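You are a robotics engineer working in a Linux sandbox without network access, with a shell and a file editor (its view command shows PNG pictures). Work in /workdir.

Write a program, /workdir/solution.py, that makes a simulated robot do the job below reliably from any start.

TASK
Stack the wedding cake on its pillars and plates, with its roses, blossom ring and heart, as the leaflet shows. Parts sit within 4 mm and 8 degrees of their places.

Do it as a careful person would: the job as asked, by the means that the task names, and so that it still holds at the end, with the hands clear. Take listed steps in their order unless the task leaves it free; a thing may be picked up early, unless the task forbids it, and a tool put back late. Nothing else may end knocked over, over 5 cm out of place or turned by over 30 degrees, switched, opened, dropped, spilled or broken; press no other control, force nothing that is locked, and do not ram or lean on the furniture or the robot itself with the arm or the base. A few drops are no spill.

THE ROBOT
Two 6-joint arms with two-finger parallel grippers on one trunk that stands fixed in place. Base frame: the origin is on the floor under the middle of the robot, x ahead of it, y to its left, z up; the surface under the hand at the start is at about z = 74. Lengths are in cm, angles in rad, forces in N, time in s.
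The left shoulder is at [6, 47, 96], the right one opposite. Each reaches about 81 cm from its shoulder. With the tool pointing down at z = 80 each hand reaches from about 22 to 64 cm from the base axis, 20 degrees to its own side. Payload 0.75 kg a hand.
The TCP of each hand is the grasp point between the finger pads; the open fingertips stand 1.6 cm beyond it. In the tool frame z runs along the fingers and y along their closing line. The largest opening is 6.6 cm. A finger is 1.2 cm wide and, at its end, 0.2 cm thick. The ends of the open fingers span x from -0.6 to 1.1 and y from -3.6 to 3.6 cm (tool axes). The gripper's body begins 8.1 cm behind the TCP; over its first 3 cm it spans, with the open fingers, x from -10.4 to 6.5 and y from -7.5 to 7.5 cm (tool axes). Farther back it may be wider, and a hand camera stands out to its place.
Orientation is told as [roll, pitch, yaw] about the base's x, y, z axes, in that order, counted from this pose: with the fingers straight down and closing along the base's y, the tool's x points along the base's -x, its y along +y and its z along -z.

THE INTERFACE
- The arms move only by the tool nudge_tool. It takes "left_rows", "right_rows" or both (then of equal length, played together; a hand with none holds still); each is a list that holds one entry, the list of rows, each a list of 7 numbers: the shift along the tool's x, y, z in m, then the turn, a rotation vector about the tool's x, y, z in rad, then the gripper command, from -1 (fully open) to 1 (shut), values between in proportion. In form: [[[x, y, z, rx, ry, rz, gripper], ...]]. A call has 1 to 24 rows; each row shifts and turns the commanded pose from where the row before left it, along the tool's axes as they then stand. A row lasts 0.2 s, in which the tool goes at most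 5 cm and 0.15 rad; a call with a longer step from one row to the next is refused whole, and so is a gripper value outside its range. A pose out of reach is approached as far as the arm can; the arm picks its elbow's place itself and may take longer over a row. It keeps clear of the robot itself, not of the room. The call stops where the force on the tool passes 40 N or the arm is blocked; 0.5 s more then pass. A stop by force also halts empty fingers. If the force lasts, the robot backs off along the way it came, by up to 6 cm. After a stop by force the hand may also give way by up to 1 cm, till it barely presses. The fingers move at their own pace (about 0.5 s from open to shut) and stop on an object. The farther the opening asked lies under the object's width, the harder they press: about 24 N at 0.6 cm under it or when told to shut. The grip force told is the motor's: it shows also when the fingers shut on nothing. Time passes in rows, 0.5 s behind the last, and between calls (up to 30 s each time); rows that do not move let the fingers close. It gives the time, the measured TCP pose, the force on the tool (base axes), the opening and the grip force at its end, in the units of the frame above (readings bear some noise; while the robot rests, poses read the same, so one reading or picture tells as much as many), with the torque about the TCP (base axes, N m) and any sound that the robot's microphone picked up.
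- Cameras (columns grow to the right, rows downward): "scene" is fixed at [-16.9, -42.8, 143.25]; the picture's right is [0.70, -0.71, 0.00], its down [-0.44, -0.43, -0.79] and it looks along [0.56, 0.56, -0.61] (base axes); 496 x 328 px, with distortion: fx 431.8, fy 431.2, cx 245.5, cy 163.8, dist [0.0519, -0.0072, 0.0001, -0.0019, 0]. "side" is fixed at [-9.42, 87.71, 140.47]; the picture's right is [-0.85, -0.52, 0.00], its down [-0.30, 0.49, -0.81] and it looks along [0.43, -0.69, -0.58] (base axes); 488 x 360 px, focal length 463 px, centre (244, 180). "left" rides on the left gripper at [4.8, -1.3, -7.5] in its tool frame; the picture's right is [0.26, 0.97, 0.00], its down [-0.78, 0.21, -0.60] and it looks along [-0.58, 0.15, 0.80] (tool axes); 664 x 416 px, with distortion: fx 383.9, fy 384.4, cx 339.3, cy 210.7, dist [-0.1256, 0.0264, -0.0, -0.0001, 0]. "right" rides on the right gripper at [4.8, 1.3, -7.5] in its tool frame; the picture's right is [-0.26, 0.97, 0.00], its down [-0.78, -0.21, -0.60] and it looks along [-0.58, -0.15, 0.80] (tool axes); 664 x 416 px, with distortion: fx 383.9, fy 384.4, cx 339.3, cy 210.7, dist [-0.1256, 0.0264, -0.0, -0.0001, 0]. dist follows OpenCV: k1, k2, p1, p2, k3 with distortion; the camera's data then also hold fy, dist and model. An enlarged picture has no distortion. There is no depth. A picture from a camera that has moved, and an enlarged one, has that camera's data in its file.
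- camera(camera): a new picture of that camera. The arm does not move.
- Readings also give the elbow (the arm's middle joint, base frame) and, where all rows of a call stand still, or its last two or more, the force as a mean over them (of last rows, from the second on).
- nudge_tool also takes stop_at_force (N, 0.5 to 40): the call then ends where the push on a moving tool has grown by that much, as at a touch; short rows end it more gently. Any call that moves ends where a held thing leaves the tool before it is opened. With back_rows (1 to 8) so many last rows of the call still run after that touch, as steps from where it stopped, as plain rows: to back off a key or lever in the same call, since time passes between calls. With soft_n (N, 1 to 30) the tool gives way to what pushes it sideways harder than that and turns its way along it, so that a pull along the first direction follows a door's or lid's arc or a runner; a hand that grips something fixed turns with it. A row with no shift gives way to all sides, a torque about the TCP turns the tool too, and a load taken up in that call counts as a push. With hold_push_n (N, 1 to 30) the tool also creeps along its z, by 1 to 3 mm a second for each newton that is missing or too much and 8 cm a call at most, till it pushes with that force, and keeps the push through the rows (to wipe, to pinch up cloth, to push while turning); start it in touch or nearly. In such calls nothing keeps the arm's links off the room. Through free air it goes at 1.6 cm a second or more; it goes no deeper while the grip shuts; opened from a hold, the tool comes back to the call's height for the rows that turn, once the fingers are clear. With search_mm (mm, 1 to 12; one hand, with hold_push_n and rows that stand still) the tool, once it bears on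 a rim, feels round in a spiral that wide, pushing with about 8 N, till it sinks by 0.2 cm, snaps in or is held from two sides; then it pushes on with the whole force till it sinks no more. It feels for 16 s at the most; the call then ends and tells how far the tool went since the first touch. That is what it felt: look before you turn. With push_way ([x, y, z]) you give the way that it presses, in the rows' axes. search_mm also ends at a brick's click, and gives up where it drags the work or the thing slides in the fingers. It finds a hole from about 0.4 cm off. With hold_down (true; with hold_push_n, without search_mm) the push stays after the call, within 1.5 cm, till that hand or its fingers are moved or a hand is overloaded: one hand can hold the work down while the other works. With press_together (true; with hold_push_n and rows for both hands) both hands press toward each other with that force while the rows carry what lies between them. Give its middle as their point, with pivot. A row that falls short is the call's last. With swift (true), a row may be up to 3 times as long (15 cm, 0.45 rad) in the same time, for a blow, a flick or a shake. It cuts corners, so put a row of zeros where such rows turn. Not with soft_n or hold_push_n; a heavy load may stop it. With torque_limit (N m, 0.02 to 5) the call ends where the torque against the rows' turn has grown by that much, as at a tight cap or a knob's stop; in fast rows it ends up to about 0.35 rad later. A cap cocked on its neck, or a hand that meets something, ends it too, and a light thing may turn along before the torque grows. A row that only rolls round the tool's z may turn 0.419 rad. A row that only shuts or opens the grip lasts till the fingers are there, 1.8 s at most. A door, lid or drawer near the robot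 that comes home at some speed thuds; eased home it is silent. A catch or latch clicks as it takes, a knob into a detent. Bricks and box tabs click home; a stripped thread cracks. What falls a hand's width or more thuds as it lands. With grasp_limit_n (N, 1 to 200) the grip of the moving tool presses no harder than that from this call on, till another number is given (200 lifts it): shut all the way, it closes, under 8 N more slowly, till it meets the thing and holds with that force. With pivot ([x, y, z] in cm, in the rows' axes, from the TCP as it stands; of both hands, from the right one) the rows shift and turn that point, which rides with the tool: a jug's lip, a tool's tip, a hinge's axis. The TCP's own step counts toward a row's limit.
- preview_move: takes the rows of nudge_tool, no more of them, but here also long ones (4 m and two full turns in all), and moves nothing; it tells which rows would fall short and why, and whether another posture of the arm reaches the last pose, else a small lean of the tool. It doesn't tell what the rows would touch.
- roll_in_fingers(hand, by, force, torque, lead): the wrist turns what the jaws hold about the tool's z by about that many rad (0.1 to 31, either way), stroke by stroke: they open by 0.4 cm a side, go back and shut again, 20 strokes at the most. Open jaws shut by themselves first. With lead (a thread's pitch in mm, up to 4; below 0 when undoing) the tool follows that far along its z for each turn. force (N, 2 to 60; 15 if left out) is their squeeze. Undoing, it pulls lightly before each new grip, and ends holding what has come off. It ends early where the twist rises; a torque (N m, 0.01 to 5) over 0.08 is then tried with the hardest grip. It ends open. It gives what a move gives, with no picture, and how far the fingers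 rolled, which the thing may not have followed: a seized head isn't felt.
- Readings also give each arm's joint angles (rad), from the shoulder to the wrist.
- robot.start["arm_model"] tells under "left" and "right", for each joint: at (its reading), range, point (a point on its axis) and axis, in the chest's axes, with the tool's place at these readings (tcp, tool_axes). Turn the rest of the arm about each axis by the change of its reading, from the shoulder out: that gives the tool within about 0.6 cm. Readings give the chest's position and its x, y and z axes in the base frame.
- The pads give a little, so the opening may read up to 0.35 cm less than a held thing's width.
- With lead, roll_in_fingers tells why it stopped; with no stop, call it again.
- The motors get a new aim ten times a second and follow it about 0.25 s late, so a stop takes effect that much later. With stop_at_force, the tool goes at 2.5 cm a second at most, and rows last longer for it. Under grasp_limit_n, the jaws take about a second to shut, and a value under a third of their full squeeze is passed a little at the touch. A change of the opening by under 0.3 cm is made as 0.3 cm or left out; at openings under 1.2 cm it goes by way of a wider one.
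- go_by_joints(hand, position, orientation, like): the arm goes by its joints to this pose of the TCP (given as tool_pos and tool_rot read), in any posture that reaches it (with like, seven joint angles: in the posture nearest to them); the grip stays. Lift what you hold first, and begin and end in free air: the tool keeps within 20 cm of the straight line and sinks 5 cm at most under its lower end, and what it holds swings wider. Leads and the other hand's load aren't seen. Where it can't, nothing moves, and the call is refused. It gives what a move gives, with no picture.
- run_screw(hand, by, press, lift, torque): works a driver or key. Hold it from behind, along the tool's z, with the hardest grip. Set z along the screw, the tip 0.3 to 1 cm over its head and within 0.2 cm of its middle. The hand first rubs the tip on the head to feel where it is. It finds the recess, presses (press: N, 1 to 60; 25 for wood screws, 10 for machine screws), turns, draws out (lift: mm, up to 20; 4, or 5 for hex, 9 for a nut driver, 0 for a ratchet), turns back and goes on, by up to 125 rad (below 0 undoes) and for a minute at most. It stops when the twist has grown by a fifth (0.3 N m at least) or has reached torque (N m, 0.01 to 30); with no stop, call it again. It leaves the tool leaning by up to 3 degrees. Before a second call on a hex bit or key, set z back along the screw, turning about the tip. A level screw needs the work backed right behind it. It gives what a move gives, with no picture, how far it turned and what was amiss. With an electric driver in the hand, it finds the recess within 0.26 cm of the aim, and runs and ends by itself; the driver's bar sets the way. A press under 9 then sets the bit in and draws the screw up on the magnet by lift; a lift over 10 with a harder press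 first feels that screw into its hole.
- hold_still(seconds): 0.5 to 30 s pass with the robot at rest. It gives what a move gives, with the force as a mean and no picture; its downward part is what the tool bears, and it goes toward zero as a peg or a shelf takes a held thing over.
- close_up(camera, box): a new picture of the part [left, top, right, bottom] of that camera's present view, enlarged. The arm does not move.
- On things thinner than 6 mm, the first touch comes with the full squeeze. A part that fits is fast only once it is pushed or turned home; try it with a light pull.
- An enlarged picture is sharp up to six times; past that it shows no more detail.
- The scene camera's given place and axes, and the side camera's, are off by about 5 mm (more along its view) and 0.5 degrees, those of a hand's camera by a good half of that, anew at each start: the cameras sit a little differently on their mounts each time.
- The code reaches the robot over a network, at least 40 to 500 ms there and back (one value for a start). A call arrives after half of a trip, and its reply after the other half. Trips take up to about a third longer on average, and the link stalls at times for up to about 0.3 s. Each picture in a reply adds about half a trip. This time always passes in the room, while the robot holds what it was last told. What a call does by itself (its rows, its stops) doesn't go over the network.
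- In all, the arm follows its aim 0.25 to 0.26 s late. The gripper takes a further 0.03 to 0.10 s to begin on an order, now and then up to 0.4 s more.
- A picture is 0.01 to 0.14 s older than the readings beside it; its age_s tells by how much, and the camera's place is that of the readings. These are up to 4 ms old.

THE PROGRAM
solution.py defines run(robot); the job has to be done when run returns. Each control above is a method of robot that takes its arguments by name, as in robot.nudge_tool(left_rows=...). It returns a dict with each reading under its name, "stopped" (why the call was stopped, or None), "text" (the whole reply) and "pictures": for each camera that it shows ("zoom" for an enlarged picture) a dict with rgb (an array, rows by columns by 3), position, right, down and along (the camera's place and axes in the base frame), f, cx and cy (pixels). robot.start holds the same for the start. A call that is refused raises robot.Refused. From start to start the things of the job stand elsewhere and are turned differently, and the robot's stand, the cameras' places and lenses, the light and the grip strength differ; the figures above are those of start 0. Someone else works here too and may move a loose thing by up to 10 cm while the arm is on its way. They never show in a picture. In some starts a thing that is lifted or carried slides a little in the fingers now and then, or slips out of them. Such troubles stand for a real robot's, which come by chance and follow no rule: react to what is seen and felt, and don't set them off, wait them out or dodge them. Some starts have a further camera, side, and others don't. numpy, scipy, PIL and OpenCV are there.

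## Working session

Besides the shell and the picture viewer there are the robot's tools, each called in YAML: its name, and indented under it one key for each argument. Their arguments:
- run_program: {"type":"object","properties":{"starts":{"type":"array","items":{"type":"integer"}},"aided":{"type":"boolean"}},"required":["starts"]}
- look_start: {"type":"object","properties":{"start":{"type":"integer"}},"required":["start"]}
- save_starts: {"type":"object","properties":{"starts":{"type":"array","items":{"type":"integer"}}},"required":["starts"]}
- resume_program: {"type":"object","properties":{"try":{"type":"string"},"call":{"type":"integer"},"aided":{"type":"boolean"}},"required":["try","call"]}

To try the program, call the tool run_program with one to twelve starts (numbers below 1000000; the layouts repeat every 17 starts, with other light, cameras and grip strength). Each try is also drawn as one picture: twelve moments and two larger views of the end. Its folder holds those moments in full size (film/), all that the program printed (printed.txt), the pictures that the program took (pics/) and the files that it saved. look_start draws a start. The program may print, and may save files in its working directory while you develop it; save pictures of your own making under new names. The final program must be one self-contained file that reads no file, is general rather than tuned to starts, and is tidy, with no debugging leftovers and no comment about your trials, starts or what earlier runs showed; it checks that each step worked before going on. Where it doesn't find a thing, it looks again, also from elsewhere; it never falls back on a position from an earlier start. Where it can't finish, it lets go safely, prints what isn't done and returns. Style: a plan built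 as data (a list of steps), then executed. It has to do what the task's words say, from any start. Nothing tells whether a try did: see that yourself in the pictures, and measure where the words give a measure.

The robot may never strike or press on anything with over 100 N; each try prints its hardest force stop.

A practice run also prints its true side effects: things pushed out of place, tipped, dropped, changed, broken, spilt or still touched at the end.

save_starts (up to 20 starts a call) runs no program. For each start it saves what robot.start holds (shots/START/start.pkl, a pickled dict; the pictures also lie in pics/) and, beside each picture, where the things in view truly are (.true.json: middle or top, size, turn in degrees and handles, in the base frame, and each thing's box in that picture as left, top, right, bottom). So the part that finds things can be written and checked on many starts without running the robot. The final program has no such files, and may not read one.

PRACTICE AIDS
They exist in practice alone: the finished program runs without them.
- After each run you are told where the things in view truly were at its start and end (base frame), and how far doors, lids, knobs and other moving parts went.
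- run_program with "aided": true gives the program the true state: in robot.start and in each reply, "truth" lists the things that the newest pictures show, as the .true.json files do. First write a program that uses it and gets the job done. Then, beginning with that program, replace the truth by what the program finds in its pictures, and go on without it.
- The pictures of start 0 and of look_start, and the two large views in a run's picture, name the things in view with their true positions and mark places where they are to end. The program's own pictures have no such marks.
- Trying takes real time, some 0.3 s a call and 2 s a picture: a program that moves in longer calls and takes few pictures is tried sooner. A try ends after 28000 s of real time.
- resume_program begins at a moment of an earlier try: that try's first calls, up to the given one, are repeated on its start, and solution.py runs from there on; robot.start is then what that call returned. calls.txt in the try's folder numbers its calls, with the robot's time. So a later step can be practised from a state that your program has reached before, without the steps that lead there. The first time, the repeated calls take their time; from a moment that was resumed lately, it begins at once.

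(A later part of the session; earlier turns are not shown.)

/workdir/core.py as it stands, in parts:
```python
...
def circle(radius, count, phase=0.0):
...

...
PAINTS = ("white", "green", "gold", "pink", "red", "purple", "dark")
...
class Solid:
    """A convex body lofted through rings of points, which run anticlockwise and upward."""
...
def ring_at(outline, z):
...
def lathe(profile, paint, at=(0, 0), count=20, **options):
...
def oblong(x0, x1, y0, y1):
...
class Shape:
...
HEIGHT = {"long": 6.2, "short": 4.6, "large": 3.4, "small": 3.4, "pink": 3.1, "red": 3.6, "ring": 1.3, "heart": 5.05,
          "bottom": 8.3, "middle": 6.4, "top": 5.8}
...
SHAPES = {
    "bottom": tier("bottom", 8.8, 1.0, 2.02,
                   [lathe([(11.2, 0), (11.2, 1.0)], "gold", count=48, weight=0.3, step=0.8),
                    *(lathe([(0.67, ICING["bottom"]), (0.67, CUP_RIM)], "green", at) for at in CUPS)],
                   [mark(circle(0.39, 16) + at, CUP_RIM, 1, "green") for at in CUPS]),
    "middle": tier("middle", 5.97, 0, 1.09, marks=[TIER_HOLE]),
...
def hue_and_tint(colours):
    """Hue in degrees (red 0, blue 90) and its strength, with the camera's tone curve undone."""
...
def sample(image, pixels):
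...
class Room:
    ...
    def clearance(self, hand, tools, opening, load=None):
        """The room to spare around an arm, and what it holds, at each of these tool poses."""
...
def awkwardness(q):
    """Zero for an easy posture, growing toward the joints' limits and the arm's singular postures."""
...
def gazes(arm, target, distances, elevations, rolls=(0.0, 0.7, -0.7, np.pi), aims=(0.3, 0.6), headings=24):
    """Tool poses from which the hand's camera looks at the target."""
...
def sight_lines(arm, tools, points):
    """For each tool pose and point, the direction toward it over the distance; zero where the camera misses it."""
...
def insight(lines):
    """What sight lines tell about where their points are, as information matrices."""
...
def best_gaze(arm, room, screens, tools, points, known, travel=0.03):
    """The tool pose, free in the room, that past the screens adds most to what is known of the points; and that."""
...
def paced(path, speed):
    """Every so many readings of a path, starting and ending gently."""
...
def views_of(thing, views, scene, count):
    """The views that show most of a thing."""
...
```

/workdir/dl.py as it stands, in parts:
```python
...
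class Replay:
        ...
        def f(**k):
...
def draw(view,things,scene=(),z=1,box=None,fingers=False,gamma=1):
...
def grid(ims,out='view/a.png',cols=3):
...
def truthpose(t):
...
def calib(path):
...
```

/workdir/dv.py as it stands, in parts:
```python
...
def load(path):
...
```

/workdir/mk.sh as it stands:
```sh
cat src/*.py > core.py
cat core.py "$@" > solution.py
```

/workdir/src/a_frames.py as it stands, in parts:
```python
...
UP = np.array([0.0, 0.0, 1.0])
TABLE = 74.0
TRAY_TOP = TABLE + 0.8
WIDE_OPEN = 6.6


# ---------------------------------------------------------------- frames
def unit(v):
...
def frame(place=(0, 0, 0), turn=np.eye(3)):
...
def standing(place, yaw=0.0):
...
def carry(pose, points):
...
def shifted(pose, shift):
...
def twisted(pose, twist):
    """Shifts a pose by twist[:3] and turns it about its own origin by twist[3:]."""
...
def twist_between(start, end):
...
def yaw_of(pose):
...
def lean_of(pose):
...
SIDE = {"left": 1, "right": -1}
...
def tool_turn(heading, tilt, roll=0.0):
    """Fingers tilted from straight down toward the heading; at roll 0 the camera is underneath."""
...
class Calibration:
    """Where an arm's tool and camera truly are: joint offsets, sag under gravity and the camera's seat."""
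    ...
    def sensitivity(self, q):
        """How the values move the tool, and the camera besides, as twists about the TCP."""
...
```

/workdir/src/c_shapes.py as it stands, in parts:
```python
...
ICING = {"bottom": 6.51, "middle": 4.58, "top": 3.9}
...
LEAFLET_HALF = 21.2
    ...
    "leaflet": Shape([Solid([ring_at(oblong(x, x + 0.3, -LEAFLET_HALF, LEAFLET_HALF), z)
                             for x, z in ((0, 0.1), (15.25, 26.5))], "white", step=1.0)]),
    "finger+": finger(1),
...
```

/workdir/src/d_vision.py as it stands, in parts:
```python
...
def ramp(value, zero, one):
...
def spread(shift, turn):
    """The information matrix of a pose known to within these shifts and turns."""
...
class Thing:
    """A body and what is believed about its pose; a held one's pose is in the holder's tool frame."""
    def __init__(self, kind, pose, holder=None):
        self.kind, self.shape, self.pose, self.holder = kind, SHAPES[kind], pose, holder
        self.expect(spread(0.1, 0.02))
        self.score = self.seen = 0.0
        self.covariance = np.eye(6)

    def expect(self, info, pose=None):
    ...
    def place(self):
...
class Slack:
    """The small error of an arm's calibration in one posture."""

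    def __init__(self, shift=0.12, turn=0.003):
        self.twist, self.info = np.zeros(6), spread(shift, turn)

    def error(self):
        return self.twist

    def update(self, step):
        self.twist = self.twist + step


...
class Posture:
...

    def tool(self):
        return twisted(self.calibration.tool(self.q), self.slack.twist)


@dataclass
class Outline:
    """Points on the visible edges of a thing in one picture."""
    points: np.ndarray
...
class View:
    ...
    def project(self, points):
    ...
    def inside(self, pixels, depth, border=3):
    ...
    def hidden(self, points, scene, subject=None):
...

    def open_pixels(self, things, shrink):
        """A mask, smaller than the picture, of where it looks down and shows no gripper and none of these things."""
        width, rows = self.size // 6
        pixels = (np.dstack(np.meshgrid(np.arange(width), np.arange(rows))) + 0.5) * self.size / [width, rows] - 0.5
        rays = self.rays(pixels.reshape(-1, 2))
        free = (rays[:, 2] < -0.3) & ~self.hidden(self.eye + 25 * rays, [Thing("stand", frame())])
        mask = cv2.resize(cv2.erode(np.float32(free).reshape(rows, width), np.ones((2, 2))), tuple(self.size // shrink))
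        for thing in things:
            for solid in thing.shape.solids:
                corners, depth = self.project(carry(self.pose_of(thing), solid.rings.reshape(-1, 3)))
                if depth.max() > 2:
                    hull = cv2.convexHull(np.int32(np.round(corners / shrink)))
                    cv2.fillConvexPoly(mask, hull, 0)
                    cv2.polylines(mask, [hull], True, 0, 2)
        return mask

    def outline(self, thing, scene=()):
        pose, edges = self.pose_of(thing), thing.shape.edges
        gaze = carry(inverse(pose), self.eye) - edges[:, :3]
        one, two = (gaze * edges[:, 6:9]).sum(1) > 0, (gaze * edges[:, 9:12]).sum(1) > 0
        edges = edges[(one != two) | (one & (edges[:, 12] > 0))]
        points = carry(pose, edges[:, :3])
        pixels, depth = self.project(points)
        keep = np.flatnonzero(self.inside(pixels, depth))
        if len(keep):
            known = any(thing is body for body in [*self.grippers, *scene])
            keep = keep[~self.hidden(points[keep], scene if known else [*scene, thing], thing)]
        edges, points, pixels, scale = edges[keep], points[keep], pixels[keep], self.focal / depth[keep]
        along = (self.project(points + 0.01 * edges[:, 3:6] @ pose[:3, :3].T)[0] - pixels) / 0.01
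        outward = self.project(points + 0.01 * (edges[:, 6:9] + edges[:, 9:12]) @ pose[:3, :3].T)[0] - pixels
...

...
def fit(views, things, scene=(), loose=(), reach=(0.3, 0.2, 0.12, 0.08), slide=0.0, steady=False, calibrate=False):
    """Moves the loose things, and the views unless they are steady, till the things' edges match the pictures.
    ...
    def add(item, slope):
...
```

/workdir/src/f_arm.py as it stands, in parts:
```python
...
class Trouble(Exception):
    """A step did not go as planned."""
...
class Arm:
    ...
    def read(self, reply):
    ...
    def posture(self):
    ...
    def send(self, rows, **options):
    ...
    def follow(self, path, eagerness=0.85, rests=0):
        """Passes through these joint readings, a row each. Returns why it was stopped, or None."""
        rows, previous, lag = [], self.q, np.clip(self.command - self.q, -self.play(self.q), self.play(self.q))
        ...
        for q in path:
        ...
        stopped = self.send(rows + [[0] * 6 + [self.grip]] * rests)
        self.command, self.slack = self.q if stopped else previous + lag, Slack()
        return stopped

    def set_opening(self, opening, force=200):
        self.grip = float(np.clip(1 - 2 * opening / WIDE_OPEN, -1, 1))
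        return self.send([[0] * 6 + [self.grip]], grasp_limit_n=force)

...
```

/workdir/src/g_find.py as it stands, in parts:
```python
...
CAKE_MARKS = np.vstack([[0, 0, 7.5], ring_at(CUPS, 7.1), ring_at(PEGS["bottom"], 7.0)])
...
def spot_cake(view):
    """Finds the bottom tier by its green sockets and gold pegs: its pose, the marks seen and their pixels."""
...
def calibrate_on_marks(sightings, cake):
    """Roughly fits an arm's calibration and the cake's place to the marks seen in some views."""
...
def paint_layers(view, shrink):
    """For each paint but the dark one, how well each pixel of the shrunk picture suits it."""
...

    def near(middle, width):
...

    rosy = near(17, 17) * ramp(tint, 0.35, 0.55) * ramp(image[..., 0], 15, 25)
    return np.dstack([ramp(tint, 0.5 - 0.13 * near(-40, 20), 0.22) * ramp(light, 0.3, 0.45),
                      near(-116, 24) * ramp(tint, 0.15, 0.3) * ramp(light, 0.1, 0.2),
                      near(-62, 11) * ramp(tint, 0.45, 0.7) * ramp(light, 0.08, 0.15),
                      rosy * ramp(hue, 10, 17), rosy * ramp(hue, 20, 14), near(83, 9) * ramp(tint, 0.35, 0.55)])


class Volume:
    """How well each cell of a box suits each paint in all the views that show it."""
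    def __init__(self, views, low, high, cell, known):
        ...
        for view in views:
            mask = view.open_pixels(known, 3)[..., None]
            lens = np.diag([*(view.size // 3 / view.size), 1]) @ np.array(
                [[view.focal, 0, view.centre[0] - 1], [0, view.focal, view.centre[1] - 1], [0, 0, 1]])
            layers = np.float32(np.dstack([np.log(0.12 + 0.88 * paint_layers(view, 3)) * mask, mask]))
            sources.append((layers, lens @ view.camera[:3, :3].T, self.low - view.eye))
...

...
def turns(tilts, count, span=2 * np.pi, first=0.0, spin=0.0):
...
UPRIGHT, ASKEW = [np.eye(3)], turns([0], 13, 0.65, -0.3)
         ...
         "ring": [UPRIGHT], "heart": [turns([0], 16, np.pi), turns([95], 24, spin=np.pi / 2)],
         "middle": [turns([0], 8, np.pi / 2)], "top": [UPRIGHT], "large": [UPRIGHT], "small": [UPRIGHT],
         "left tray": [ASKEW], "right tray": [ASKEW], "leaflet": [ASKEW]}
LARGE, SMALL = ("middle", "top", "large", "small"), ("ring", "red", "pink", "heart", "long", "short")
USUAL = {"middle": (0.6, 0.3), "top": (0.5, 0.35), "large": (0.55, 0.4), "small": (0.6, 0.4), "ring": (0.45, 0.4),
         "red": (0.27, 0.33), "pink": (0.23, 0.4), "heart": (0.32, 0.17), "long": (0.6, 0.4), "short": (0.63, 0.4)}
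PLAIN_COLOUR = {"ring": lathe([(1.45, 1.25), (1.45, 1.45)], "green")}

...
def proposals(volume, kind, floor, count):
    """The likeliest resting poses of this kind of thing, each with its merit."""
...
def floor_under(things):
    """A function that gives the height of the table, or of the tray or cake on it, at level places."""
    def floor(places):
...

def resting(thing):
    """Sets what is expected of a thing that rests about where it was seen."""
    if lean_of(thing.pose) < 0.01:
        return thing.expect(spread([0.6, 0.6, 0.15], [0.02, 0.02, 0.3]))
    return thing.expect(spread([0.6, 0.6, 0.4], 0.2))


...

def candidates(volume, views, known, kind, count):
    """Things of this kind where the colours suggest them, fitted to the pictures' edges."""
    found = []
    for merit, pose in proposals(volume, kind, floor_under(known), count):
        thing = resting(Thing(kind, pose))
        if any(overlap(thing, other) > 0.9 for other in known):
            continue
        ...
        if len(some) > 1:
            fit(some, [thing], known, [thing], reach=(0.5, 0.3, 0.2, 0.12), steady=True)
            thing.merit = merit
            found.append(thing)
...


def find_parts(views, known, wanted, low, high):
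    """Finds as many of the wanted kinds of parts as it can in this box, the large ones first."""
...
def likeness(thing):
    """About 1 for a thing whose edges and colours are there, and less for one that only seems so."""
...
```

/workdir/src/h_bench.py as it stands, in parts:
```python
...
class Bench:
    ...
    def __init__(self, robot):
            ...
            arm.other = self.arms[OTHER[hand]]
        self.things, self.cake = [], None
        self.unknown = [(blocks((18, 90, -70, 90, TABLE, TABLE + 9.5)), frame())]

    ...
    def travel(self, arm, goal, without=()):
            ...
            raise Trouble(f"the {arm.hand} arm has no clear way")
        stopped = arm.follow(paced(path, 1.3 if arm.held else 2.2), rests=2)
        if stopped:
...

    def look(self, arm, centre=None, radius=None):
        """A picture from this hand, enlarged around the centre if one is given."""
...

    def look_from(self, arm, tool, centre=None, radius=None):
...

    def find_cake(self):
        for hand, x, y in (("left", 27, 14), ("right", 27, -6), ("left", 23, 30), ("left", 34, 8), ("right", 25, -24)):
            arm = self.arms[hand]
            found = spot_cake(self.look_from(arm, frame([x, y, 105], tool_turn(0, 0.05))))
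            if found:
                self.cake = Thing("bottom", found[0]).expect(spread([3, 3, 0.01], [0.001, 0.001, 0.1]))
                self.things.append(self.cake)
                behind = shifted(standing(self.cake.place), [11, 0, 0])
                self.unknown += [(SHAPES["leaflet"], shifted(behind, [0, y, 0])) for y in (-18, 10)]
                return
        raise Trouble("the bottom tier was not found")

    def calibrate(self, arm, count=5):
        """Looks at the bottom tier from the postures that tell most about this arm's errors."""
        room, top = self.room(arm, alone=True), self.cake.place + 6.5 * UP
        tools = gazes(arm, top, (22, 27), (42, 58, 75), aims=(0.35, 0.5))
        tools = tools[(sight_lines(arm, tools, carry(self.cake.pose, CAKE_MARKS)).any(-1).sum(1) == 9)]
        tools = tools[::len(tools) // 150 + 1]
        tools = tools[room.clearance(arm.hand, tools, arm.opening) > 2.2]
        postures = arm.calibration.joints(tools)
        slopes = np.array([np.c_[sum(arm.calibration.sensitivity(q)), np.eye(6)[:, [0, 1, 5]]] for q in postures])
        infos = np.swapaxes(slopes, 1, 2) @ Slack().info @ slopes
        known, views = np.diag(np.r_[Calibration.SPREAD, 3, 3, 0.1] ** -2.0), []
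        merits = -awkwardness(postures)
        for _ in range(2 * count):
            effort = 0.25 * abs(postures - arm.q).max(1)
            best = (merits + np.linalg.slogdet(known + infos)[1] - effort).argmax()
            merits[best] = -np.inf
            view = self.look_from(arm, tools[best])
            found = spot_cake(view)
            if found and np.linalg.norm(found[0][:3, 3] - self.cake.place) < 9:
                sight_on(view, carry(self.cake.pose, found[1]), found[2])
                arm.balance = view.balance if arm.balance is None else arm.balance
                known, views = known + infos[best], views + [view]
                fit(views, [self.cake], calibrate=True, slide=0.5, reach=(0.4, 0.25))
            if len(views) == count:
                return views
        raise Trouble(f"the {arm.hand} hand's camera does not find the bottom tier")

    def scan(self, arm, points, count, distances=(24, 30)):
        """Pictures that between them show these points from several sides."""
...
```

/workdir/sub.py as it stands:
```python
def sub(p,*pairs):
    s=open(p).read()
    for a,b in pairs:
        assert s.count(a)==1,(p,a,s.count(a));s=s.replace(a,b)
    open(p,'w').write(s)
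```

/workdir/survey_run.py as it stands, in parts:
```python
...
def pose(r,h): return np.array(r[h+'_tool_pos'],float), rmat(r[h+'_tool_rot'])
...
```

```bash
cd /workdir; python3 - <<'EOF'
from sub import sub
sub('src/d_vision.py',('''    """The small error of an arm's calibration in one posture."""

    def __init__(self, shift=0.12, turn=0.003):
        self.twist, self.info = np.zeros(6), spread(shift, turn)

    def error(self):
        return self.twist
''','''    """The small error of an arm's calibration in one posture."""

    def __init__(self, shift=0.12, turn=0.003, mean=np.zeros(6)):
        self.mean, self.twist, self.info = mean, mean, spread(shift, turn)

    def error(self):
        return self.twist - self.mean
'''),('''            for solid in thing.shape.solids:
                corners''','''            for solid in (solid for solid in thing.shape.solids if solid.paint != "gold"):
                corners'''),
('''        self.score = self.seen = 0.0
        self.covariance''','''        self.score = self.seen = self.merit = 0.0
        self.seat = None
        self.covariance'''))
sub('src/f_arm.py',('''    def tool(self):
        return self.calibration.tool(self.q)
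''','''    def tool(self):
        return self.posture().tool()

    def joints(self, tool):
        """The joint readings for a tool pose near the present one."""
        return self.calibration.joints(twisted(tool, -self.slack.twist))
'''),('''        self.command, self.slack = self.q if stopped else previous + lag, Slack()
        return stopped
''','''        self.command = self.q if stopped else previous + lag
        if stopped:
            raise Trouble(f"the {self.hand} arm was stopped: {stopped}")

    def glide(self, tool, step=0.7, tolerance=0.05, corrections=3):
        """Goes a short way along a line, and corrects what friction leaves of it."""
        start, twist = self.tool(), twist_between(self.tool(), tool)
        distance = np.linalg.norm(twist[:3]) + 5 * np.linalg.norm(twist[3:])
        shares = np.linspace(0, 1, int(distance / step) + 2)[1:]
        path = np.array([self.joints(twisted(start, share * twist)) for share in shares])
        if not np.isfinite(path).all():
            raise Trouble(f"the {self.hand} arm does not reach")
        self.slack = Slack(0.05 + 0.02 * distance, 0.002 + 0.0005 * distance, self.slack.twist)
        self.follow(path, 0.85 if distance > 0.4 else 0.65, rests=2)
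        for _ in range(corrections):
            if np.linalg.norm(carry(self.tool(), PAD) - carry(tool, PAD)) > tolerance:
                self.follow(path[-1:], 0.55, rests=2)
'''),('''a row each. Returns why it was stopped, or None."""''','''a row each."""'''),
('''        return self.send([[0] * 6 + [self.grip]], grasp_limit_n=force)''','''        self.send([[0] * 6 + [self.grip]] * 2, grasp_limit_n=force)'''))
sub('src/a_frames.py',('WIDE_OPEN = 6.6\n','WIDE_OPEN = 6.6\nPAD = np.array([0.3, 0.0, 1.2])\n'))
s=open('src/h_bench.py').read()
a=s.index("        stopped = arm.follow(paced");b=s.index("    def look(self")
s=s[:a]+'''        arm.slack = Slack(*self.doubt)
        arm.follow(paced(path, 1.3 if arm.held else 2.2), rests=2)

'''+s[b:]
s=s[:s.index("    def find_cake")]+'''    def find_cake(self):
        for hand, x, y in (("left", 27, 12), ("right", 27, -2), ("left", 23, 26), ("left", 34, 8), ("right", 25, -20)):
            found = spot_cake(self.look_from(self.arms[hand], frame([x, y, 105], tool_turn(0, 0.05))))
            if found:
                self.cake = Thing("bottom", found[0]).expect(spread([3, 3, 0.01], [0.001, 0.001, 0.1]))
                self.things.append(self.cake)
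                behind = shifted(standing(self.cake.place), [11, 0, 0])
                self.unknown += [(SHAPES["leaflet"], shifted(behind, [0, y, 0])) for y in (-18, 10)]
                return
        raise Trouble("the bottom tier was not found")

    def calibrate(self, arm, count=5):
        """Looks at the bottom tier from the postures that tell most about this arm's errors."""
        room, top = self.room(arm, alone=True), self.cake.place + 6.5 * UP
        tools = gazes(arm, top, (22, 27), (42, 58, 75), aims=(0.35, 0.5))
        tools = tools[(sight_lines(arm, tools, carry(self.cake.pose, CAKE_MARKS)).any(-1).sum(1) == 9)]
        tools = tools[::len(tools) // 150 + 1]
        tools = tools[room.clearance(arm.hand, tools, arm.opening) > 2.2]
        postures = arm.calibration.joints(tools)
        slopes = np.array([np.c_[sum(arm.calibration.sensitivity(q)), np.eye(6)[:, [0, 1, 5]]] for q in postures])
        infos = np.swapaxes(slopes, 1, 2) @ Slack().info @ slopes
        known, sightings = np.diag(np.r_[Calibration.SPREAD, 3, 3, 0.1] ** -2.0), []
        merits = -awkwardness(postures)
        for _ in range(min(2 * count, len(tools))):
            best = (merits + np.linalg.slogdet(known + infos)[1] - 0.25 * abs(postures - arm.q).max(1)).argmax()
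            merits[best] = -np.inf
            view = self.look_from(arm, tools[best])
            found = spot_cake(view)
            if found and np.linalg.norm(found[0][:3, 3] - self.cake.place) < 9:
                arm.balance = view.balance if arm.balance is None else arm.balance
                known, sightings = known + infos[best], sightings + [(view, *found[1:])]
            if len(sightings) == count:
                break
        if len(sightings) < 3:
            raise Trouble(f"the {arm.hand} hand's camera does not find the bottom tier")
        views = [view for view, *_ in sightings]
        calibrate_on_marks(sightings, self.cake)
        fit(views, [self.cake], loose=[] if self.cake.seen else [self.cake], calibrate=True, slide=0.9,
            reach=(0.4, 0.3, 0.2))
        return views

    def scan(self, arm, points, count, earlier=(), distances=(24, 30)):
        """Pictures that, with the earlier ones, show these points from several sides."""
        aims = points[np.linspace(0, len(points) - 1, min(len(points), 9)).astype(int)]
        tools = np.vstack([gazes(arm, aim, distances, (55, 75), headings=10, aims=(0.3, 0.5)) for aim in aims])
        tools = tools[::len(tools) // 900 + 1]
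        room, screens = self.room(arm, alone=True), self.room(arm, alone=True, seen=True)
        known, views = np.tile(np.eye(3) / 60 ** 2, (len(points), 1, 1)), []
        for view in earlier:
            shown = view.inside(*view.project(points)) & ~view.hidden(points, self.things)
            known += insight(unit(points - view.eye) / 30 * shown[:, None])
        for _ in range(count if len(tools) else 0):
            tool, learnt = best_gaze(arm, room, screens, tools, points, known, travel=0.01)
            if tool is not None:
                views.append(self.look_from(arm, tool))
                known, tools = known + learnt, tools[np.linalg.norm(tools - tool, axis=(1, 2)) > 3]
        return views

    def ground(self, hand):
        """Points over the part of the table where this arm's parts may be."""
        x, y = (grid.ravel() for grid in np.meshgrid(np.arange(-17, 21, 3.3), np.arange(0, 50, 3.3)))
        points = self.cake.place + np.c_[x, SIDE[hand] * y, np.full(len(x), 2.0)]
        return points[(np.hypot(x, y) > 12) & (points[:, 0] > 19.5) & ((x < 14) | (y > 16))]

    def table_box(self, height):
        x, y, _ = self.cake.place
        return [18.5, y - 56, TABLE + 0.2], [x + 24, y + 58, TABLE + height]

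    def find_furniture(self, views):
        """Finds the trays and the leaflet."""
        volume = Volume(views, *self.table_box(1.2), 0.4, [self.cake])
        for kind, side in (("left tray", 1), ("right tray", -1), ("leaflet", 0)):
            found = proposals(volume, kind, floor_under([]), 2 if side else 1)
            found = [pose for _, pose in found if side * (pose[1, 3] - self.cake.place[1]) >= 0]
            if not found:
                raise Trouble(f"the {kind} was not found")
            self.things.append(Thing(kind, found[0]).expect(spread([1, 1, 0.01], [0.001, 0.001, 0.06])))
        fit(views, self.things[-1:], self.things, self.things[-1:], reach=(0.8, 0.5, 0.3), steady=True)
        fit(views, self.things[:-1], self.things, self.things[:-1], reach=(0.8, 0.5, 0.3, 0.2, 0.12), calibrate=True)

    def missing(self):
        kinds = list(PARTS)
        for thing in self.things:
            if thing.kind in kinds:
                kinds.remove(thing.kind)
        return kinds

    def survey(self):
        """Calibrates the arms and finds everything on the table."""
        self.find_cake()
        views = []
        for hand, arm in self.arms.items():
            views += self.calibrate(arm)
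            views += self.scan(arm, self.ground(hand), 8)
        self.find_furniture(views)
        self.unknown = self.unknown[:1]
        for attempt in range(3):
            if attempt and self.missing():
                for hand, arm in self.arms.items():
                    views += self.scan(arm, self.ground(hand), 3, views, distances=(20, 26))
            self.things += find_parts(views, self.things, self.missing(), *self.table_box(7.2))
        landmarks = [thing for thing in self.things if thing.kind not in ("leaflet", "pink", "red", "heart")]
        for thing in landmarks:
            if thing.kind in PARTS:
                resting(thing, floor_under(self.things))
        fit(views, landmarks, self.things, landmarks, reach=(0.25, 0.15, 0.1), calibrate=True)
        self.unknown, self.doubt = [], (0.25, 0.007)
'''
s=s.replace("        self.things, self.cake = [], None\n","        self.things, self.cake, self.doubt = [], None, (0.12, 0.003)\n")
open('src/h_bench.py','w').write(s)
sub('src/g_find.py',('''def resting(thing):
    """Sets what is expected of a thing that rests about where it was seen."""
    if lean_of(thing.pose) < 0.01:
        return thing.expect(spread([0.6, 0.6, 0.15], [0.02, 0.02, 0.3]))
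    return thing.expect(spread([0.6, 0.6, 0.4], 0.2))
''','''def resting(thing, floor):
    """Sets what is expected of a thing that rests about where it was seen: level on the floor, if it nearly is."""
    x, y, z = thing.place
    height = floor(thing.place[None, :2])[0]
    if lean_of(thing.pose) < 0.06 and abs(z - height) < 0.35:
        return thing.expect(spread([0.6, 0.6, 0.04], [0.01, 0.01, 0.3]), standing([x, y, height], yaw_of(thing.pose)))
    return thing.expect(spread([0.6, 0.6, 0.4], 0.2))
'''),('''        thing = resting(Thing(kind, pose))
''','''        level = lean_of(pose) < 0.01 and kind not in LARGE
        thing = Thing(kind, pose).expect(spread([0.6, 0.6, 0.15], [0.02, 0.02, 0.3]) if level else spread(0.5, 0.15))
'''),('''USUAL = {''','''PARTS = (*LARGE, "ring", "heart", *["red"] * 2, *["pink", "long", "short"] * 4)
USUAL = {'''))
EOF
sh mk.sh; cat > t10.py <<'EOF'
from dl import *
for s in map(int,sys.argv[1:]):
    B,C,S,T,k=calib(f'runs/013_start{s}');V=C+S;t0=time.time();B.find_furniture(V);c=B.cake
    F=find_parts(V,B.things,B.missing(),*B.table_box(7.2));B.things+=F;o=[];used=set();L=[likeness(t) for t in F];t1=time.time()
    lm=[t for t in B.things if t.kind not in ("leaflet","pink","red","heart")]
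    for t in lm:
        if t.kind in PARTS: resting(t,floor_under(B.things))
    fit(V,lm,B.things,lm,reach=(0.25,0.15,0.1),calibrate=True)
    off=np.array(T[0]['centre'])-c.place;off[2]=0;E=[]
    for t,l in zip(F,L):
        mid=carry(t.pose,[0,0,HEIGHT[t.kind]/2])+off
        d=[np.linalg.norm(mid-np.array(x['centre'])) if truthpose(x)[0]==t.kind else 99 for x in T];k=np.argmin(d);le=np.degrees(lean_of(t.pose))
        if min(d)<1.5: used.add(k);E.append(min(d))
        ok=min(d)<0.5 and min(abs(le-T[k]['tilt']),abs(180-le-T[k]['tilt']))<5
        if l<0.75 or (not ok and min(d)<1.5) or le>4: o.append('%s %.2f(%.2f,%.2f)'%(t.kind,l,t.score,t.merit)+(' lean%.0f %s'%(le,'d%.2f/%d'%(min(d),T[k]['tilt']) if min(d)<1.5 else mid.round(1))))
    print(s,len(F),'%.0f+%.0fs'%(t1-t0,time.time()-t1),off[:2],'err %.2f %.2f'%(np.mean(E),max(E)),np.std([v.postures[v.hand].slack.twist*[10,10,10,57,57,57] for v in V],0),'; '.join(o),'MISSED',B.missing(),[(x['centre'],x['tilt']) for k,x in enumerate(T) if k and k not in used])
    pickle.dump((B.things,V,T),open(f'/tmp/p{s}.pkl','wb'))
EOF
python3 t10.py 1 4 5 6 9 > /tmp/a.txt & python3 t10.py 10 12 13 15 16 > /tmp/b.txt; wait; cat /tmp/a.txt /tmp/b.txt
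```

```text
1 20 22+3s [ 0.17 -0.07] err 0.15 0.24 [0.72 0.68 0.32 0.09 0.1  0.07] ring 1.31(0.60,0.48) lean5 [27.4 39.  75.4]; short 0.82(0.51,0.44) lean88 d0.15/90; heart 0.71(0.18,0.38) lean85 [28.8 11.1 75.1] MISSED [] []
4 20 26+4s [-0.02  0.15] err 0.17 0.27 [0.92 1.67 1.1  0.12 0.12 0.07] long 1.05(0.58,0.53) lean90 d0.07/90; heart 0.82(0.22,0.41) lean84 [27.7 18.8 75.3] MISSED [] []
5 20 27+3s [-0.05  0.54] err 0.29 0.47 [0.89 0.94 0.72 0.16 0.11 0.11] ring 1.14(0.65,0.39) lean5 [25.  35.7 75.5]; short 1.00(0.58,0.46) lean89 d0.20/90; pink 0.80(0.18,0.34) lean54 d0.46/56; heart 0.69(0.17,0.34) lean2 [41.7  5.4 76.9] MISSED [] []
6 20 21+3s [-0.77  0.74] err 0.33 0.56 [1.02 1.02 0.82 0.13 0.11 0.1 ] middle 1.01(0.72,0.25) lean0 d0.56/0; heart 0.80(0.21,0.32) lean90 [27.2  1.2 75.2] MISSED [] []
9 20 25+3s [ 0.92 -0.38] err 0.13 0.19 [0.83 0.79 0.9  0.14 0.11 0.07] short 1.03(0.66,0.52) lean73 d0.07/73; heart 0.94(0.27,0.38) lean87 [32.9 23.8 75.1]; short 0.58(0.27,0.45) lean28 [56.9 32.  76.4] MISSED [] []
10 20 27+3s [-0.37 -0.12] err 0.19 0.30 [0.66 0.53 0.6  0.14 0.09 0.06] middle 0.90(0.65,0.18) lean6 d0.22/6; pink 0.81(0.19,0.33) lean56 d0.06/56; red 0.73(0.18,0.29) lean1 d0.26/0; heart 0.72(0.18,0.36) lean95 [34.5 13.5 74.6] MISSED [] []
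12 19 43+3s [0.07 0.18] err 0.15 0.28 [1.29 1.47 0.67 0.15 0.12 0.05] short 0.98(0.57,0.46) lean91 d0.07/90; heart 0.92(0.26,0.33) lean110 [26.4 28.  73.9] MISSED ['middle'] [([41.0, 60.9, 77.9], 7)]
13 20 25+3s [-0.09 -0.42] err 0.20 0.38 [0.94 1.64 0.89 0.16 0.09 0.08] long 1.10(0.62,0.43) lean89 d0.23/90; heart 0.72(0.18,0.35) lean0 [31.5 12.  77.5] MISSED [] []
15 19 25+3s [-0.4  -0.18] err 0.15 0.41 [0.93 0.99 0.56 0.09 0.07 0.07] middle 0.61(0.44,0.20) lean5 d0.14/5; heart 0.77(0.20,0.40) lean89 [28.8 13.1 75.1]; red 0.69(0.19,0.25) lean1 d0.23/0; short 0.65(0.39,0.38) lean47 d0.41/58; short 0.57(0.24,0.49) lean32 [ 52.9 -19.7  76.6] MISSED ['red'] [([36.0, 24.1, 76.6], 0)]
16 20 29+3s [-0.17 -0.4 ] err 0.14 0.27 [0.82 0.8  0.9  0.08 0.08 0.07] pink 0.87(0.19,0.41) lean55 d0.20/56; pink 0.72(0.15,0.38) lean0 d0.12/0; heart 0.66(0.16,0.36) lean92 [43.4 -0.1 75.1] MISSED [] []
```

```bash
cd /workdir; python3 - <<'EOF'
from sub import sub
s=open('src/d_vision.py').read()
a=s.index("    def open_pixels");b=s.index("    def outline")
s=s[:a]+'''    def open_pixels(self, shrink):
        """A mask, smaller than the picture, of where it looks down on the table past the grippers."""
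        width, rows = self.size // 6
        pixels = (np.dstack(np.meshgrid(np.arange(width), np.arange(rows))) + 0.5) * self.size / [width, rows] - 0.5
        rays = self.rays(pixels.reshape(-1, 2))
        free = (rays[:, 2] < -0.3) & ~self.hidden(self.eye + 25 * rays, [Thing("stand", frame())])
        return cv2.resize(cv2.erode(np.float32(free).reshape(rows, width), np.ones((2, 2))), tuple(self.size // shrink))

    def blot(self, layer, pose, solid, shrink):
        """Sets a layer, smaller than the picture, to zero where this solid shows."""
        corners, depth = self.project(carry(pose, solid.rings.reshape(-1, 3)))
        if depth.max() > 2:
            hull = cv2.convexHull(np.int32(np.round(corners / shrink)))
            cv2.fillConvexPoly(layer, hull, 0)
            cv2.polylines(layer, [hull], True, 0, 2)

'''+s[b:]
open('src/d_vision.py','w').write(s)
sub('src/g_find.py',('''            mask = view.open_pixels(known, 3)[..., None]
''','''            mask, paints = view.open_pixels(3), paint_layers(view, 3)
            for thing in known:
                for solid in thing.shape.solids:
                    view.blot(paints[PAINTS.index("gold")] if solid.paint == "gold" else mask, thing.pose, solid, 3)
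'''),('''np.float32(np.dstack([np.log(0.12 + 0.88 * paint_layers(view, 3)) * mask, mask]))''','''np.float32(np.dstack([*(np.log(0.12 + 0.88 * paints) * mask), mask]))'''),
('''    return np.dstack([ramp(tint, 0.5''','''    return np.array([ramp(tint, 0.5'''),
('''                      near(-116, 24)''','''                     near(-116, 24)'''),('''                      near(-62, 11)''','''                     near(-62, 11)'''),('''                      rosy * ramp(hue, 10''','''                     rosy * ramp(hue, 10'''),
('''PLAIN_COLOUR = {"ring": lathe([(1.45, 1.25), (1.45, 1.45)], "green")}''','''PLAIN_COLOUR = {"ring": lathe([(1.45, 1.25), (1.45, 1.45)], "green"),
                **{kind: Shape([SHAPES[kind].solids[0],
                                lathe([(radius, ICING[kind] - 0.3), (radius, ICING[kind] - 0.1)], "white", step=0.6)])
                   for kind, radius in (("middle", 5.7), ("top", 3.7))}}'''),
('''"middle": [turns([0], 8, np.pi / 2)]''','''"middle": [UPRIGHT]'''),
('''            fit(some, [thing], known, [thing], reach=(0.5, 0.3, 0.2, 0.12), steady=True)
''','''            fit(some, [thing], known, [thing], reach=(0.9, 0.5, 0.3) if kind in LARGE else (0.5, 0.3, 0.2, 0.12), steady=True)
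            if kind in LARGE and thing.score > 0.15:
                turn_to_fit(some, thing, known, 1 if kind == "top" else 7)
'''),
('''def candidates(''','''def turn_to_fit(views, thing, scene, count):
    """Tries a thing with a square pattern at so many turns about its axis, and keeps the one that fits best."""
    start, results = thing.pose, []
    for angle in (np.arange(count) - count // 2) * np.pi / 2 / count:
        thing.pose = start @ standing((0, 0, 0), angle)
        fit(views, [thing], scene, [thing.expect(spread(0.3, 0.1))], reach=(0.4, 0.2, 0.12), steady=True)
        results.append((thing.score, thing.pose))
    thing.score, thing.pose = max(results, key=lambda result: result[0])


def candidates('''))
sub('src/c_shapes.py',('''for x, z in ((0, 0.1), (15.25, 26.5))], "white", step=1.0)]),''','''for x, z in ((0, 0.1), (15.25, 26.5))], "white", step=1.0),
                      Solid([ring_at(oblong(x, 15.4, -LEAFLET_HALF, LEAFLET_HALF), z)
                             for x, z in ((0.4, 0), (15.3, 26))], "white", weight=0, step=100)]),'''))
EOF
sh mk.sh; sed -i "s/if l<0.75 or/if l<0.75 or t.kind in('middle','top') or/; s/(' lean%.0f %s'%(le,/(' yaw%.0f'%np.degrees(wrapped(yaw_of(t.pose)-np.radians(T[k]['yaw']),np.pi\/2)) if t.kind=='middle' else '')+(' lean%.0f %s'%(le,/" t10.py
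python3 t10.py 1 4 5 6 9 > /tmp/a.txt & python3 t10.py 10 12 13 15 16 > /tmp/b.txt; wait; cat /tmp/a.txt /tmp/b.txt
```

```text
1 20 23+3s [ 0.17 -0.07] err 0.15 0.24 [0.72 0.68 0.33 0.09 0.1  0.07] top 1.17(0.56,0.52) lean0 [ 46.  -15.9  77.6]; middle 1.16(0.68,0.56) yaw0 lean0 d0.17/0; ring 1.31(0.60,0.48) lean5 [27.4 39.  75.4]; heart 1.01(0.29,0.22) lean88 [42.5 -5.5 75.5]; short 0.55(0.31,0.36) lean31 [59.2 26.8 76.3] MISSED [] [([53.4, 0.9, 74.9], 90)]
4 20 32+5s [-0.02  0.15] err 0.17 0.27 [0.91 1.66 1.1  0.12 0.12 0.07] middle 1.18(0.69,0.52) yaw0 lean0 d0.22/0; top 1.12(0.57,0.54) lean0 [ 38.2 -22.3  77.6]; long 1.05(0.58,0.53) lean90 d0.07/90; heart 0.63(0.15,0.25) lean93 [38.1 55.6 74.7] MISSED [] []
5 20 35+4s [-0.07  0.58] err 0.33 0.68 [0.89 1.   0.71 0.15 0.11 0.12] top 1.27(0.63,0.52) lean0 [ 40.5 -21.   77.6]; middle 1.13(0.71,0.52) yaw-1 lean0 d0.51/0; ring 1.14(0.64,0.39) lean5 [25.  35.8 75.5]; short 1.01(0.58,0.45) lean89 d0.21/90; pink 0.84(0.22,0.28) lean0 d0.68/0; pink 0.80(0.18,0.34) lean54 d0.48/56 MISSED [] []
6 20 23+3s [-0.76  0.75] err 0.33 0.56 [1.09 1.03 0.87 0.14 0.1  0.09] middle 1.17(0.72,0.46) yaw-1 lean0 d0.56/0; top 1.14(0.57,0.42) lean1 [ 40.4 -21.1  77.6] MISSED [] []
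9 20 24+3s [ 0.92 -0.38] err 0.13 0.19 [0.84 0.79 0.91 0.14 0.12 0.07] top 1.20(0.59,0.54) lean0 [ 45.9 -15.8  77.6]; middle 1.18(0.69,0.48) yaw0 lean0 d0.19/0; short 1.03(0.66,0.52) lean73 d0.07/73; short 0.56(0.28,0.43) lean81 [60.6 -5.9 74.9]; short 0.55(0.28,0.40) lean91 [59.5  2.4 74.9] MISSED [] [([40.8, 36.5, 77.1], 0)]
10 20 30+3s [-0.37 -0.12] err 0.19 0.30 [0.66 0.54 0.6  0.13 0.09 0.06] middle 1.16(0.65,0.37) yaw-0 lean6 d0.22/6; top 1.11(0.57,0.49) lean1 [ 45.7 -25.9  77.6]; pink 0.81(0.19,0.33) lean56 d0.06/56; red 0.73(0.18,0.29) lean1 d0.26/0 MISSED [] []
12 19 34+3s [0.07 0.21] err 0.13 0.24 [1.11 0.75 0.55 0.13 0.1  0.06] top 1.13(0.58,0.43) lean1 [ 41.3 -12.6  77.6]; middle 1.12(0.66,0.36) yaw-0 lean7 d0.21/7; short 0.99(0.58,0.47) lean91 d0.07/90 MISSED ['large'] [([28.2, -12.1, 76.5], 0)]
13 20 35+3s [-0.09 -0.42] err 0.20 0.38 [0.94 1.63 0.89 0.16 0.09 0.08] top 1.19(0.59,0.54) lean0 [ 46.1 -25.8  77.6]; middle 1.13(0.69,0.46) yaw1 lean0 d0.38/0; long 1.14(0.62,0.48) lean89 d0.23/90 MISSED [] []
15 18 22+3s [-0.4  -0.17] err 0.13 0.23 [0.9  0.99 0.52 0.08 0.07 0.06] top 1.21(0.59,0.55) lean1 [ 40.7 -25.8  77.6]; middle 1.09(0.67,0.32) yaw0 lean5 d0.17/5; short 0.88(0.57,0.40) lean58 d0.10/58; red 0.69(0.19,0.25) lean1 d0.23/0 MISSED ['red', 'short'] [([36.0, 24.1, 76.6], 0)]
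16 20 27+3s [-0.17 -0.4 ] err 0.14 0.27 [0.81 0.79 0.91 0.08 0.08 0.07] top 1.21(0.60,0.49) lean0 [ 46.  -21.1  77.6]; middle 1.12(0.68,0.47) yaw0 lean0 d0.12/0; pink 0.87(0.19,0.41) lean55 d0.20/56; pink 0.72(0.15,0.38) lean0 d0.12/0 MISSED [] []
```

```bash
cd /workdir; cat > t13.py <<'EOF'
from dl import *
ims=[]
for s in (4,9,15):
    things,V,T=pickle.load(open(f'/tmp/p{s}.pkl','rb'));c=things[0]
    vol=Volume(V,[18.5,c.place[1]-56,74.2],[c.place[0]+24,c.place[1]+58,81.2],0.3,[t for t in things if t.kind in(*LARGE,'bottom','leaflet')])
    for k in(3,10,16):
        a=vol.cells[k]/255.;ims.append(cv2.resize(np.uint8(((a[...,:5]-0.12).clip(0)@np.array([[1,1,1],[0,1,0],[1,.8,0],[1,.3,1],[1,0,0]])).clip(0,1)*255),None,fx=1.4,fy=1.4))
    if s==9:
        W=views_of(things[3],V,things,3);X=[draw(v,[things[3]],things,z=0.8) for v in W]
grid(ims+X,cols=3)
EOF
python3 t13.py
```

```text
(no output)
```

View /workdir/view/a.png

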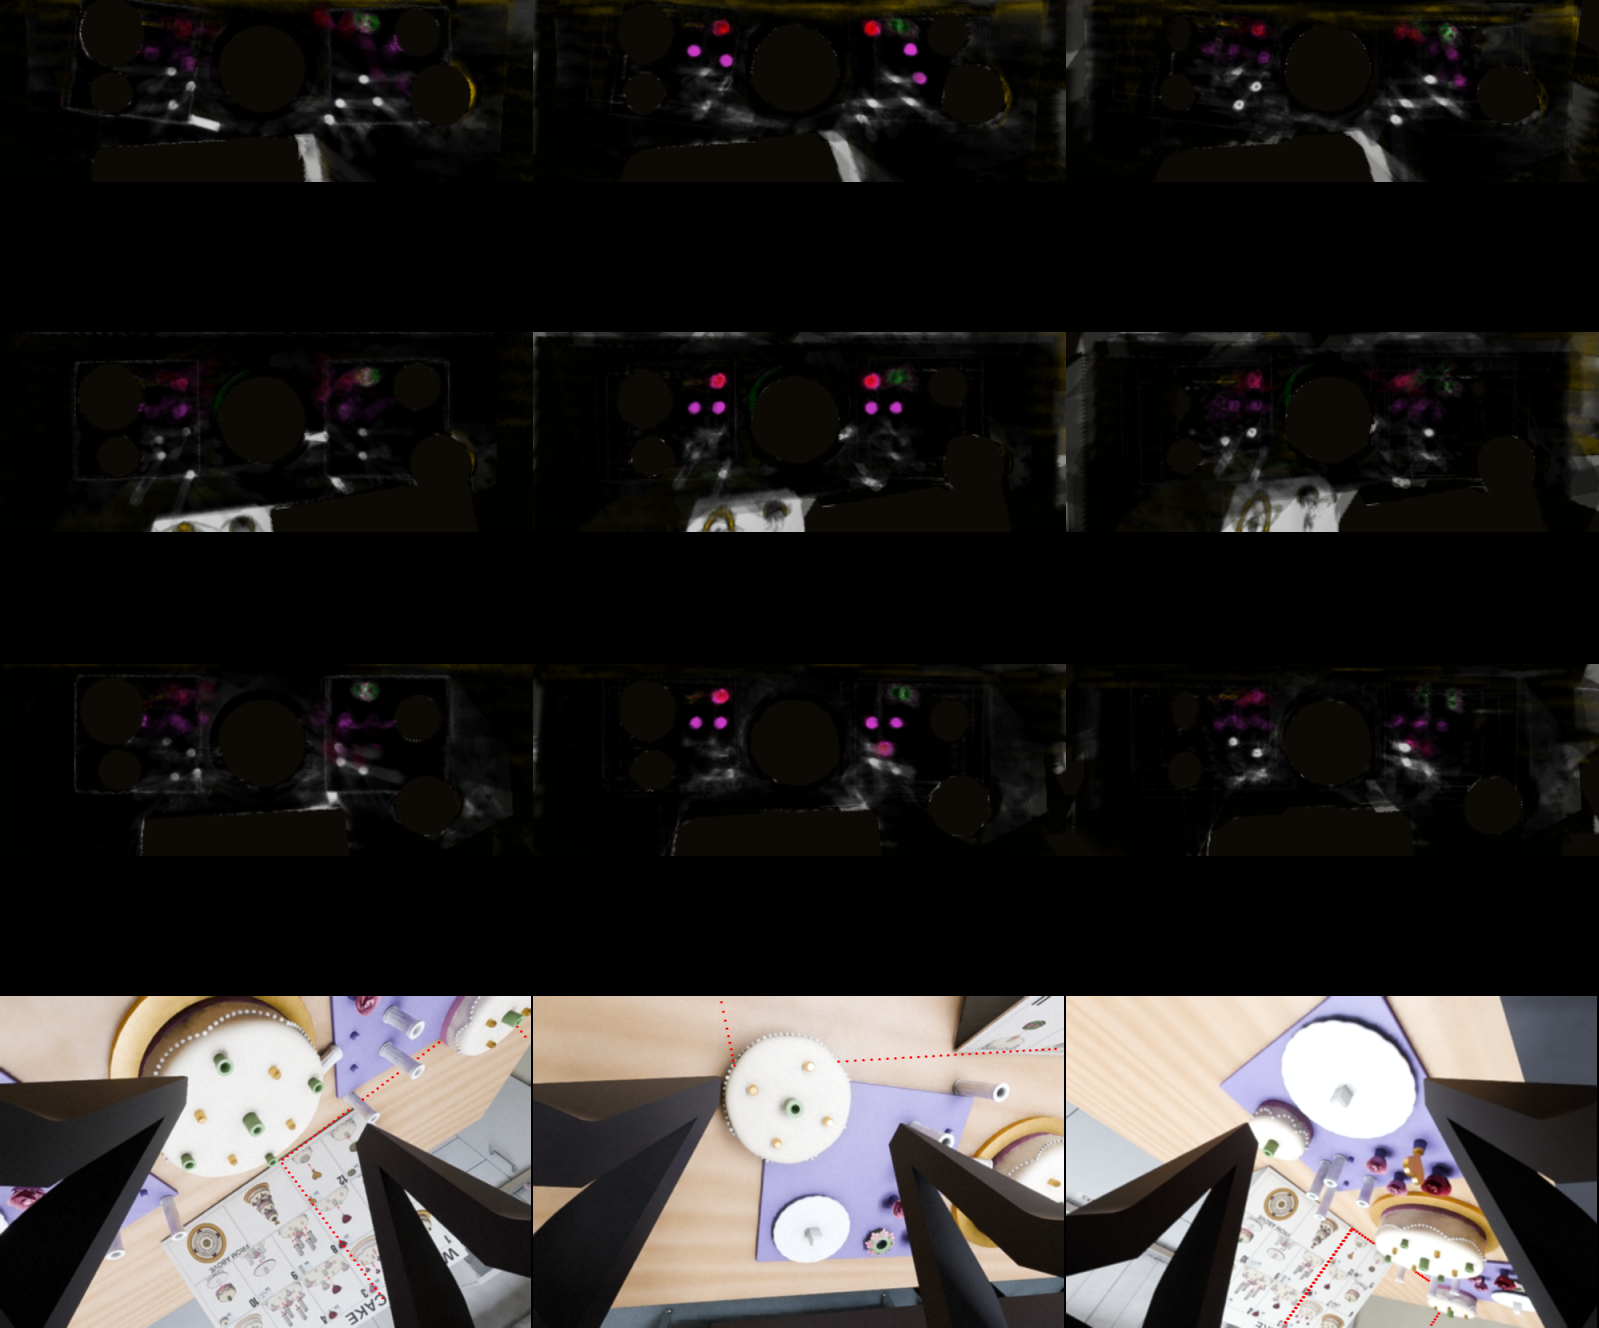

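```bash
cd /workdir; sed -i 's/for x, z in ((0.4, 0), (15.3, 26))/for x, z in ((0.4, 0.2), (15.3, 26))/' src/c_shapes.py; sh mk.sh; cat > t14.py <<'EOF'
from dl import *
for s in (1,4,5,6,9,10,12,13,15,16):
    things,V,T=pickle.load(open(f'/tmp/p{s}.pkl','rb'));c=things[0];off=np.array(T[0]['centre'])-c.place;off[2]=0;o={'pink':[],'red':[]}
    for x in T:
        k=truthpose(x)[0]
        if k in o:
            P=np.array(x['centre'])-off+ring_at(circle(0.7,8),0.8);px=[]
            for v in V:
                p,d=v.project(P);ok=v.inside(p,d)&~v.hidden(P,[t for t in things if t.kind not in o])
                if ok.any(): px.append(sample(cv2.blur(v.image,(3,3)),p[ok][:,None])[:,0])
            px=np.vstack(px);h,t=hue_and_tint(px);l=np.log((px+14)/(272-px))
            o[k].append('%.0f/%.2f/%.1f'%(np.median(h),np.median(t),np.median(l[:,1])))
    print(s,o)
EOF
python3 t14.py
```

```text
1 {'pink': ['20/1.01/-0.7', '19/0.95/-0.8', '21/0.97/-0.8', '20/0.87/-0.9'], 'red': ['9/1.32/-2.3', '9/1.31/-2.5']}
4 {'pink': ['20/0.88/-1.1', '21/0.99/-1.1', '20/0.91/-0.9', '21/0.88/-1.1'], 'red': ['8/1.19/-2.6', '6/1.09/-2.6']}
5 {'pink': ['21/0.91/-1.1', '21/1.00/-1.1', '30/0.83/-0.3', '21/0.99/-1.0'], 'red': ['8/1.14/-2.5', '8/1.05/-2.4']}
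6 {'pink': ['20/0.87/-0.8', '22/0.89/-1.3', '21/0.90/-0.7', '22/0.87/-1.2'], 'red': ['10/1.32/-2.3', '9/1.17/-2.4']}
9 {'pink': ['25/0.91/-0.8', '24/1.04/-0.7', '26/0.96/-0.9', '24/0.94/-0.8'], 'red': ['11/1.26/-2.4', '14/1.34/-2.3']}
10 {'pink': ['19/0.90/-1.2', '19/0.93/-1.3', '20/0.84/-1.4', '25/0.71/-0.5'], 'red': ['7/1.08/-2.6', '7/1.08/-2.6']}
12 {'pink': ['20/0.92/-0.7', '20/0.96/-0.8', '21/0.95/-0.7', '20/0.87/-1.0'], 'red': ['10/1.33/-2.4', '9/1.29/-2.3']}
13 {'pink': ['21/0.99/-1.1', '21/0.93/-0.9', '22/1.01/-1.3', '22/0.90/-0.9'], 'red': ['9/1.30/-2.6', '10/1.35/-2.4']}
15 {'pink': ['27/0.89/-1.2', '26/0.97/-0.8', '27/0.87/-1.0', '27/0.96/-0.9'], 'red': ['15/1.22/-2.4', '13/1.27/-2.3']}
16 {'pink': ['22/0.90/-1.1', '22/0.90/-0.9', '23/0.88/-1.2', '25/0.79/-0.4'], 'red': ['10/1.21/-2.5', '9/1.29/-2.4']}
```

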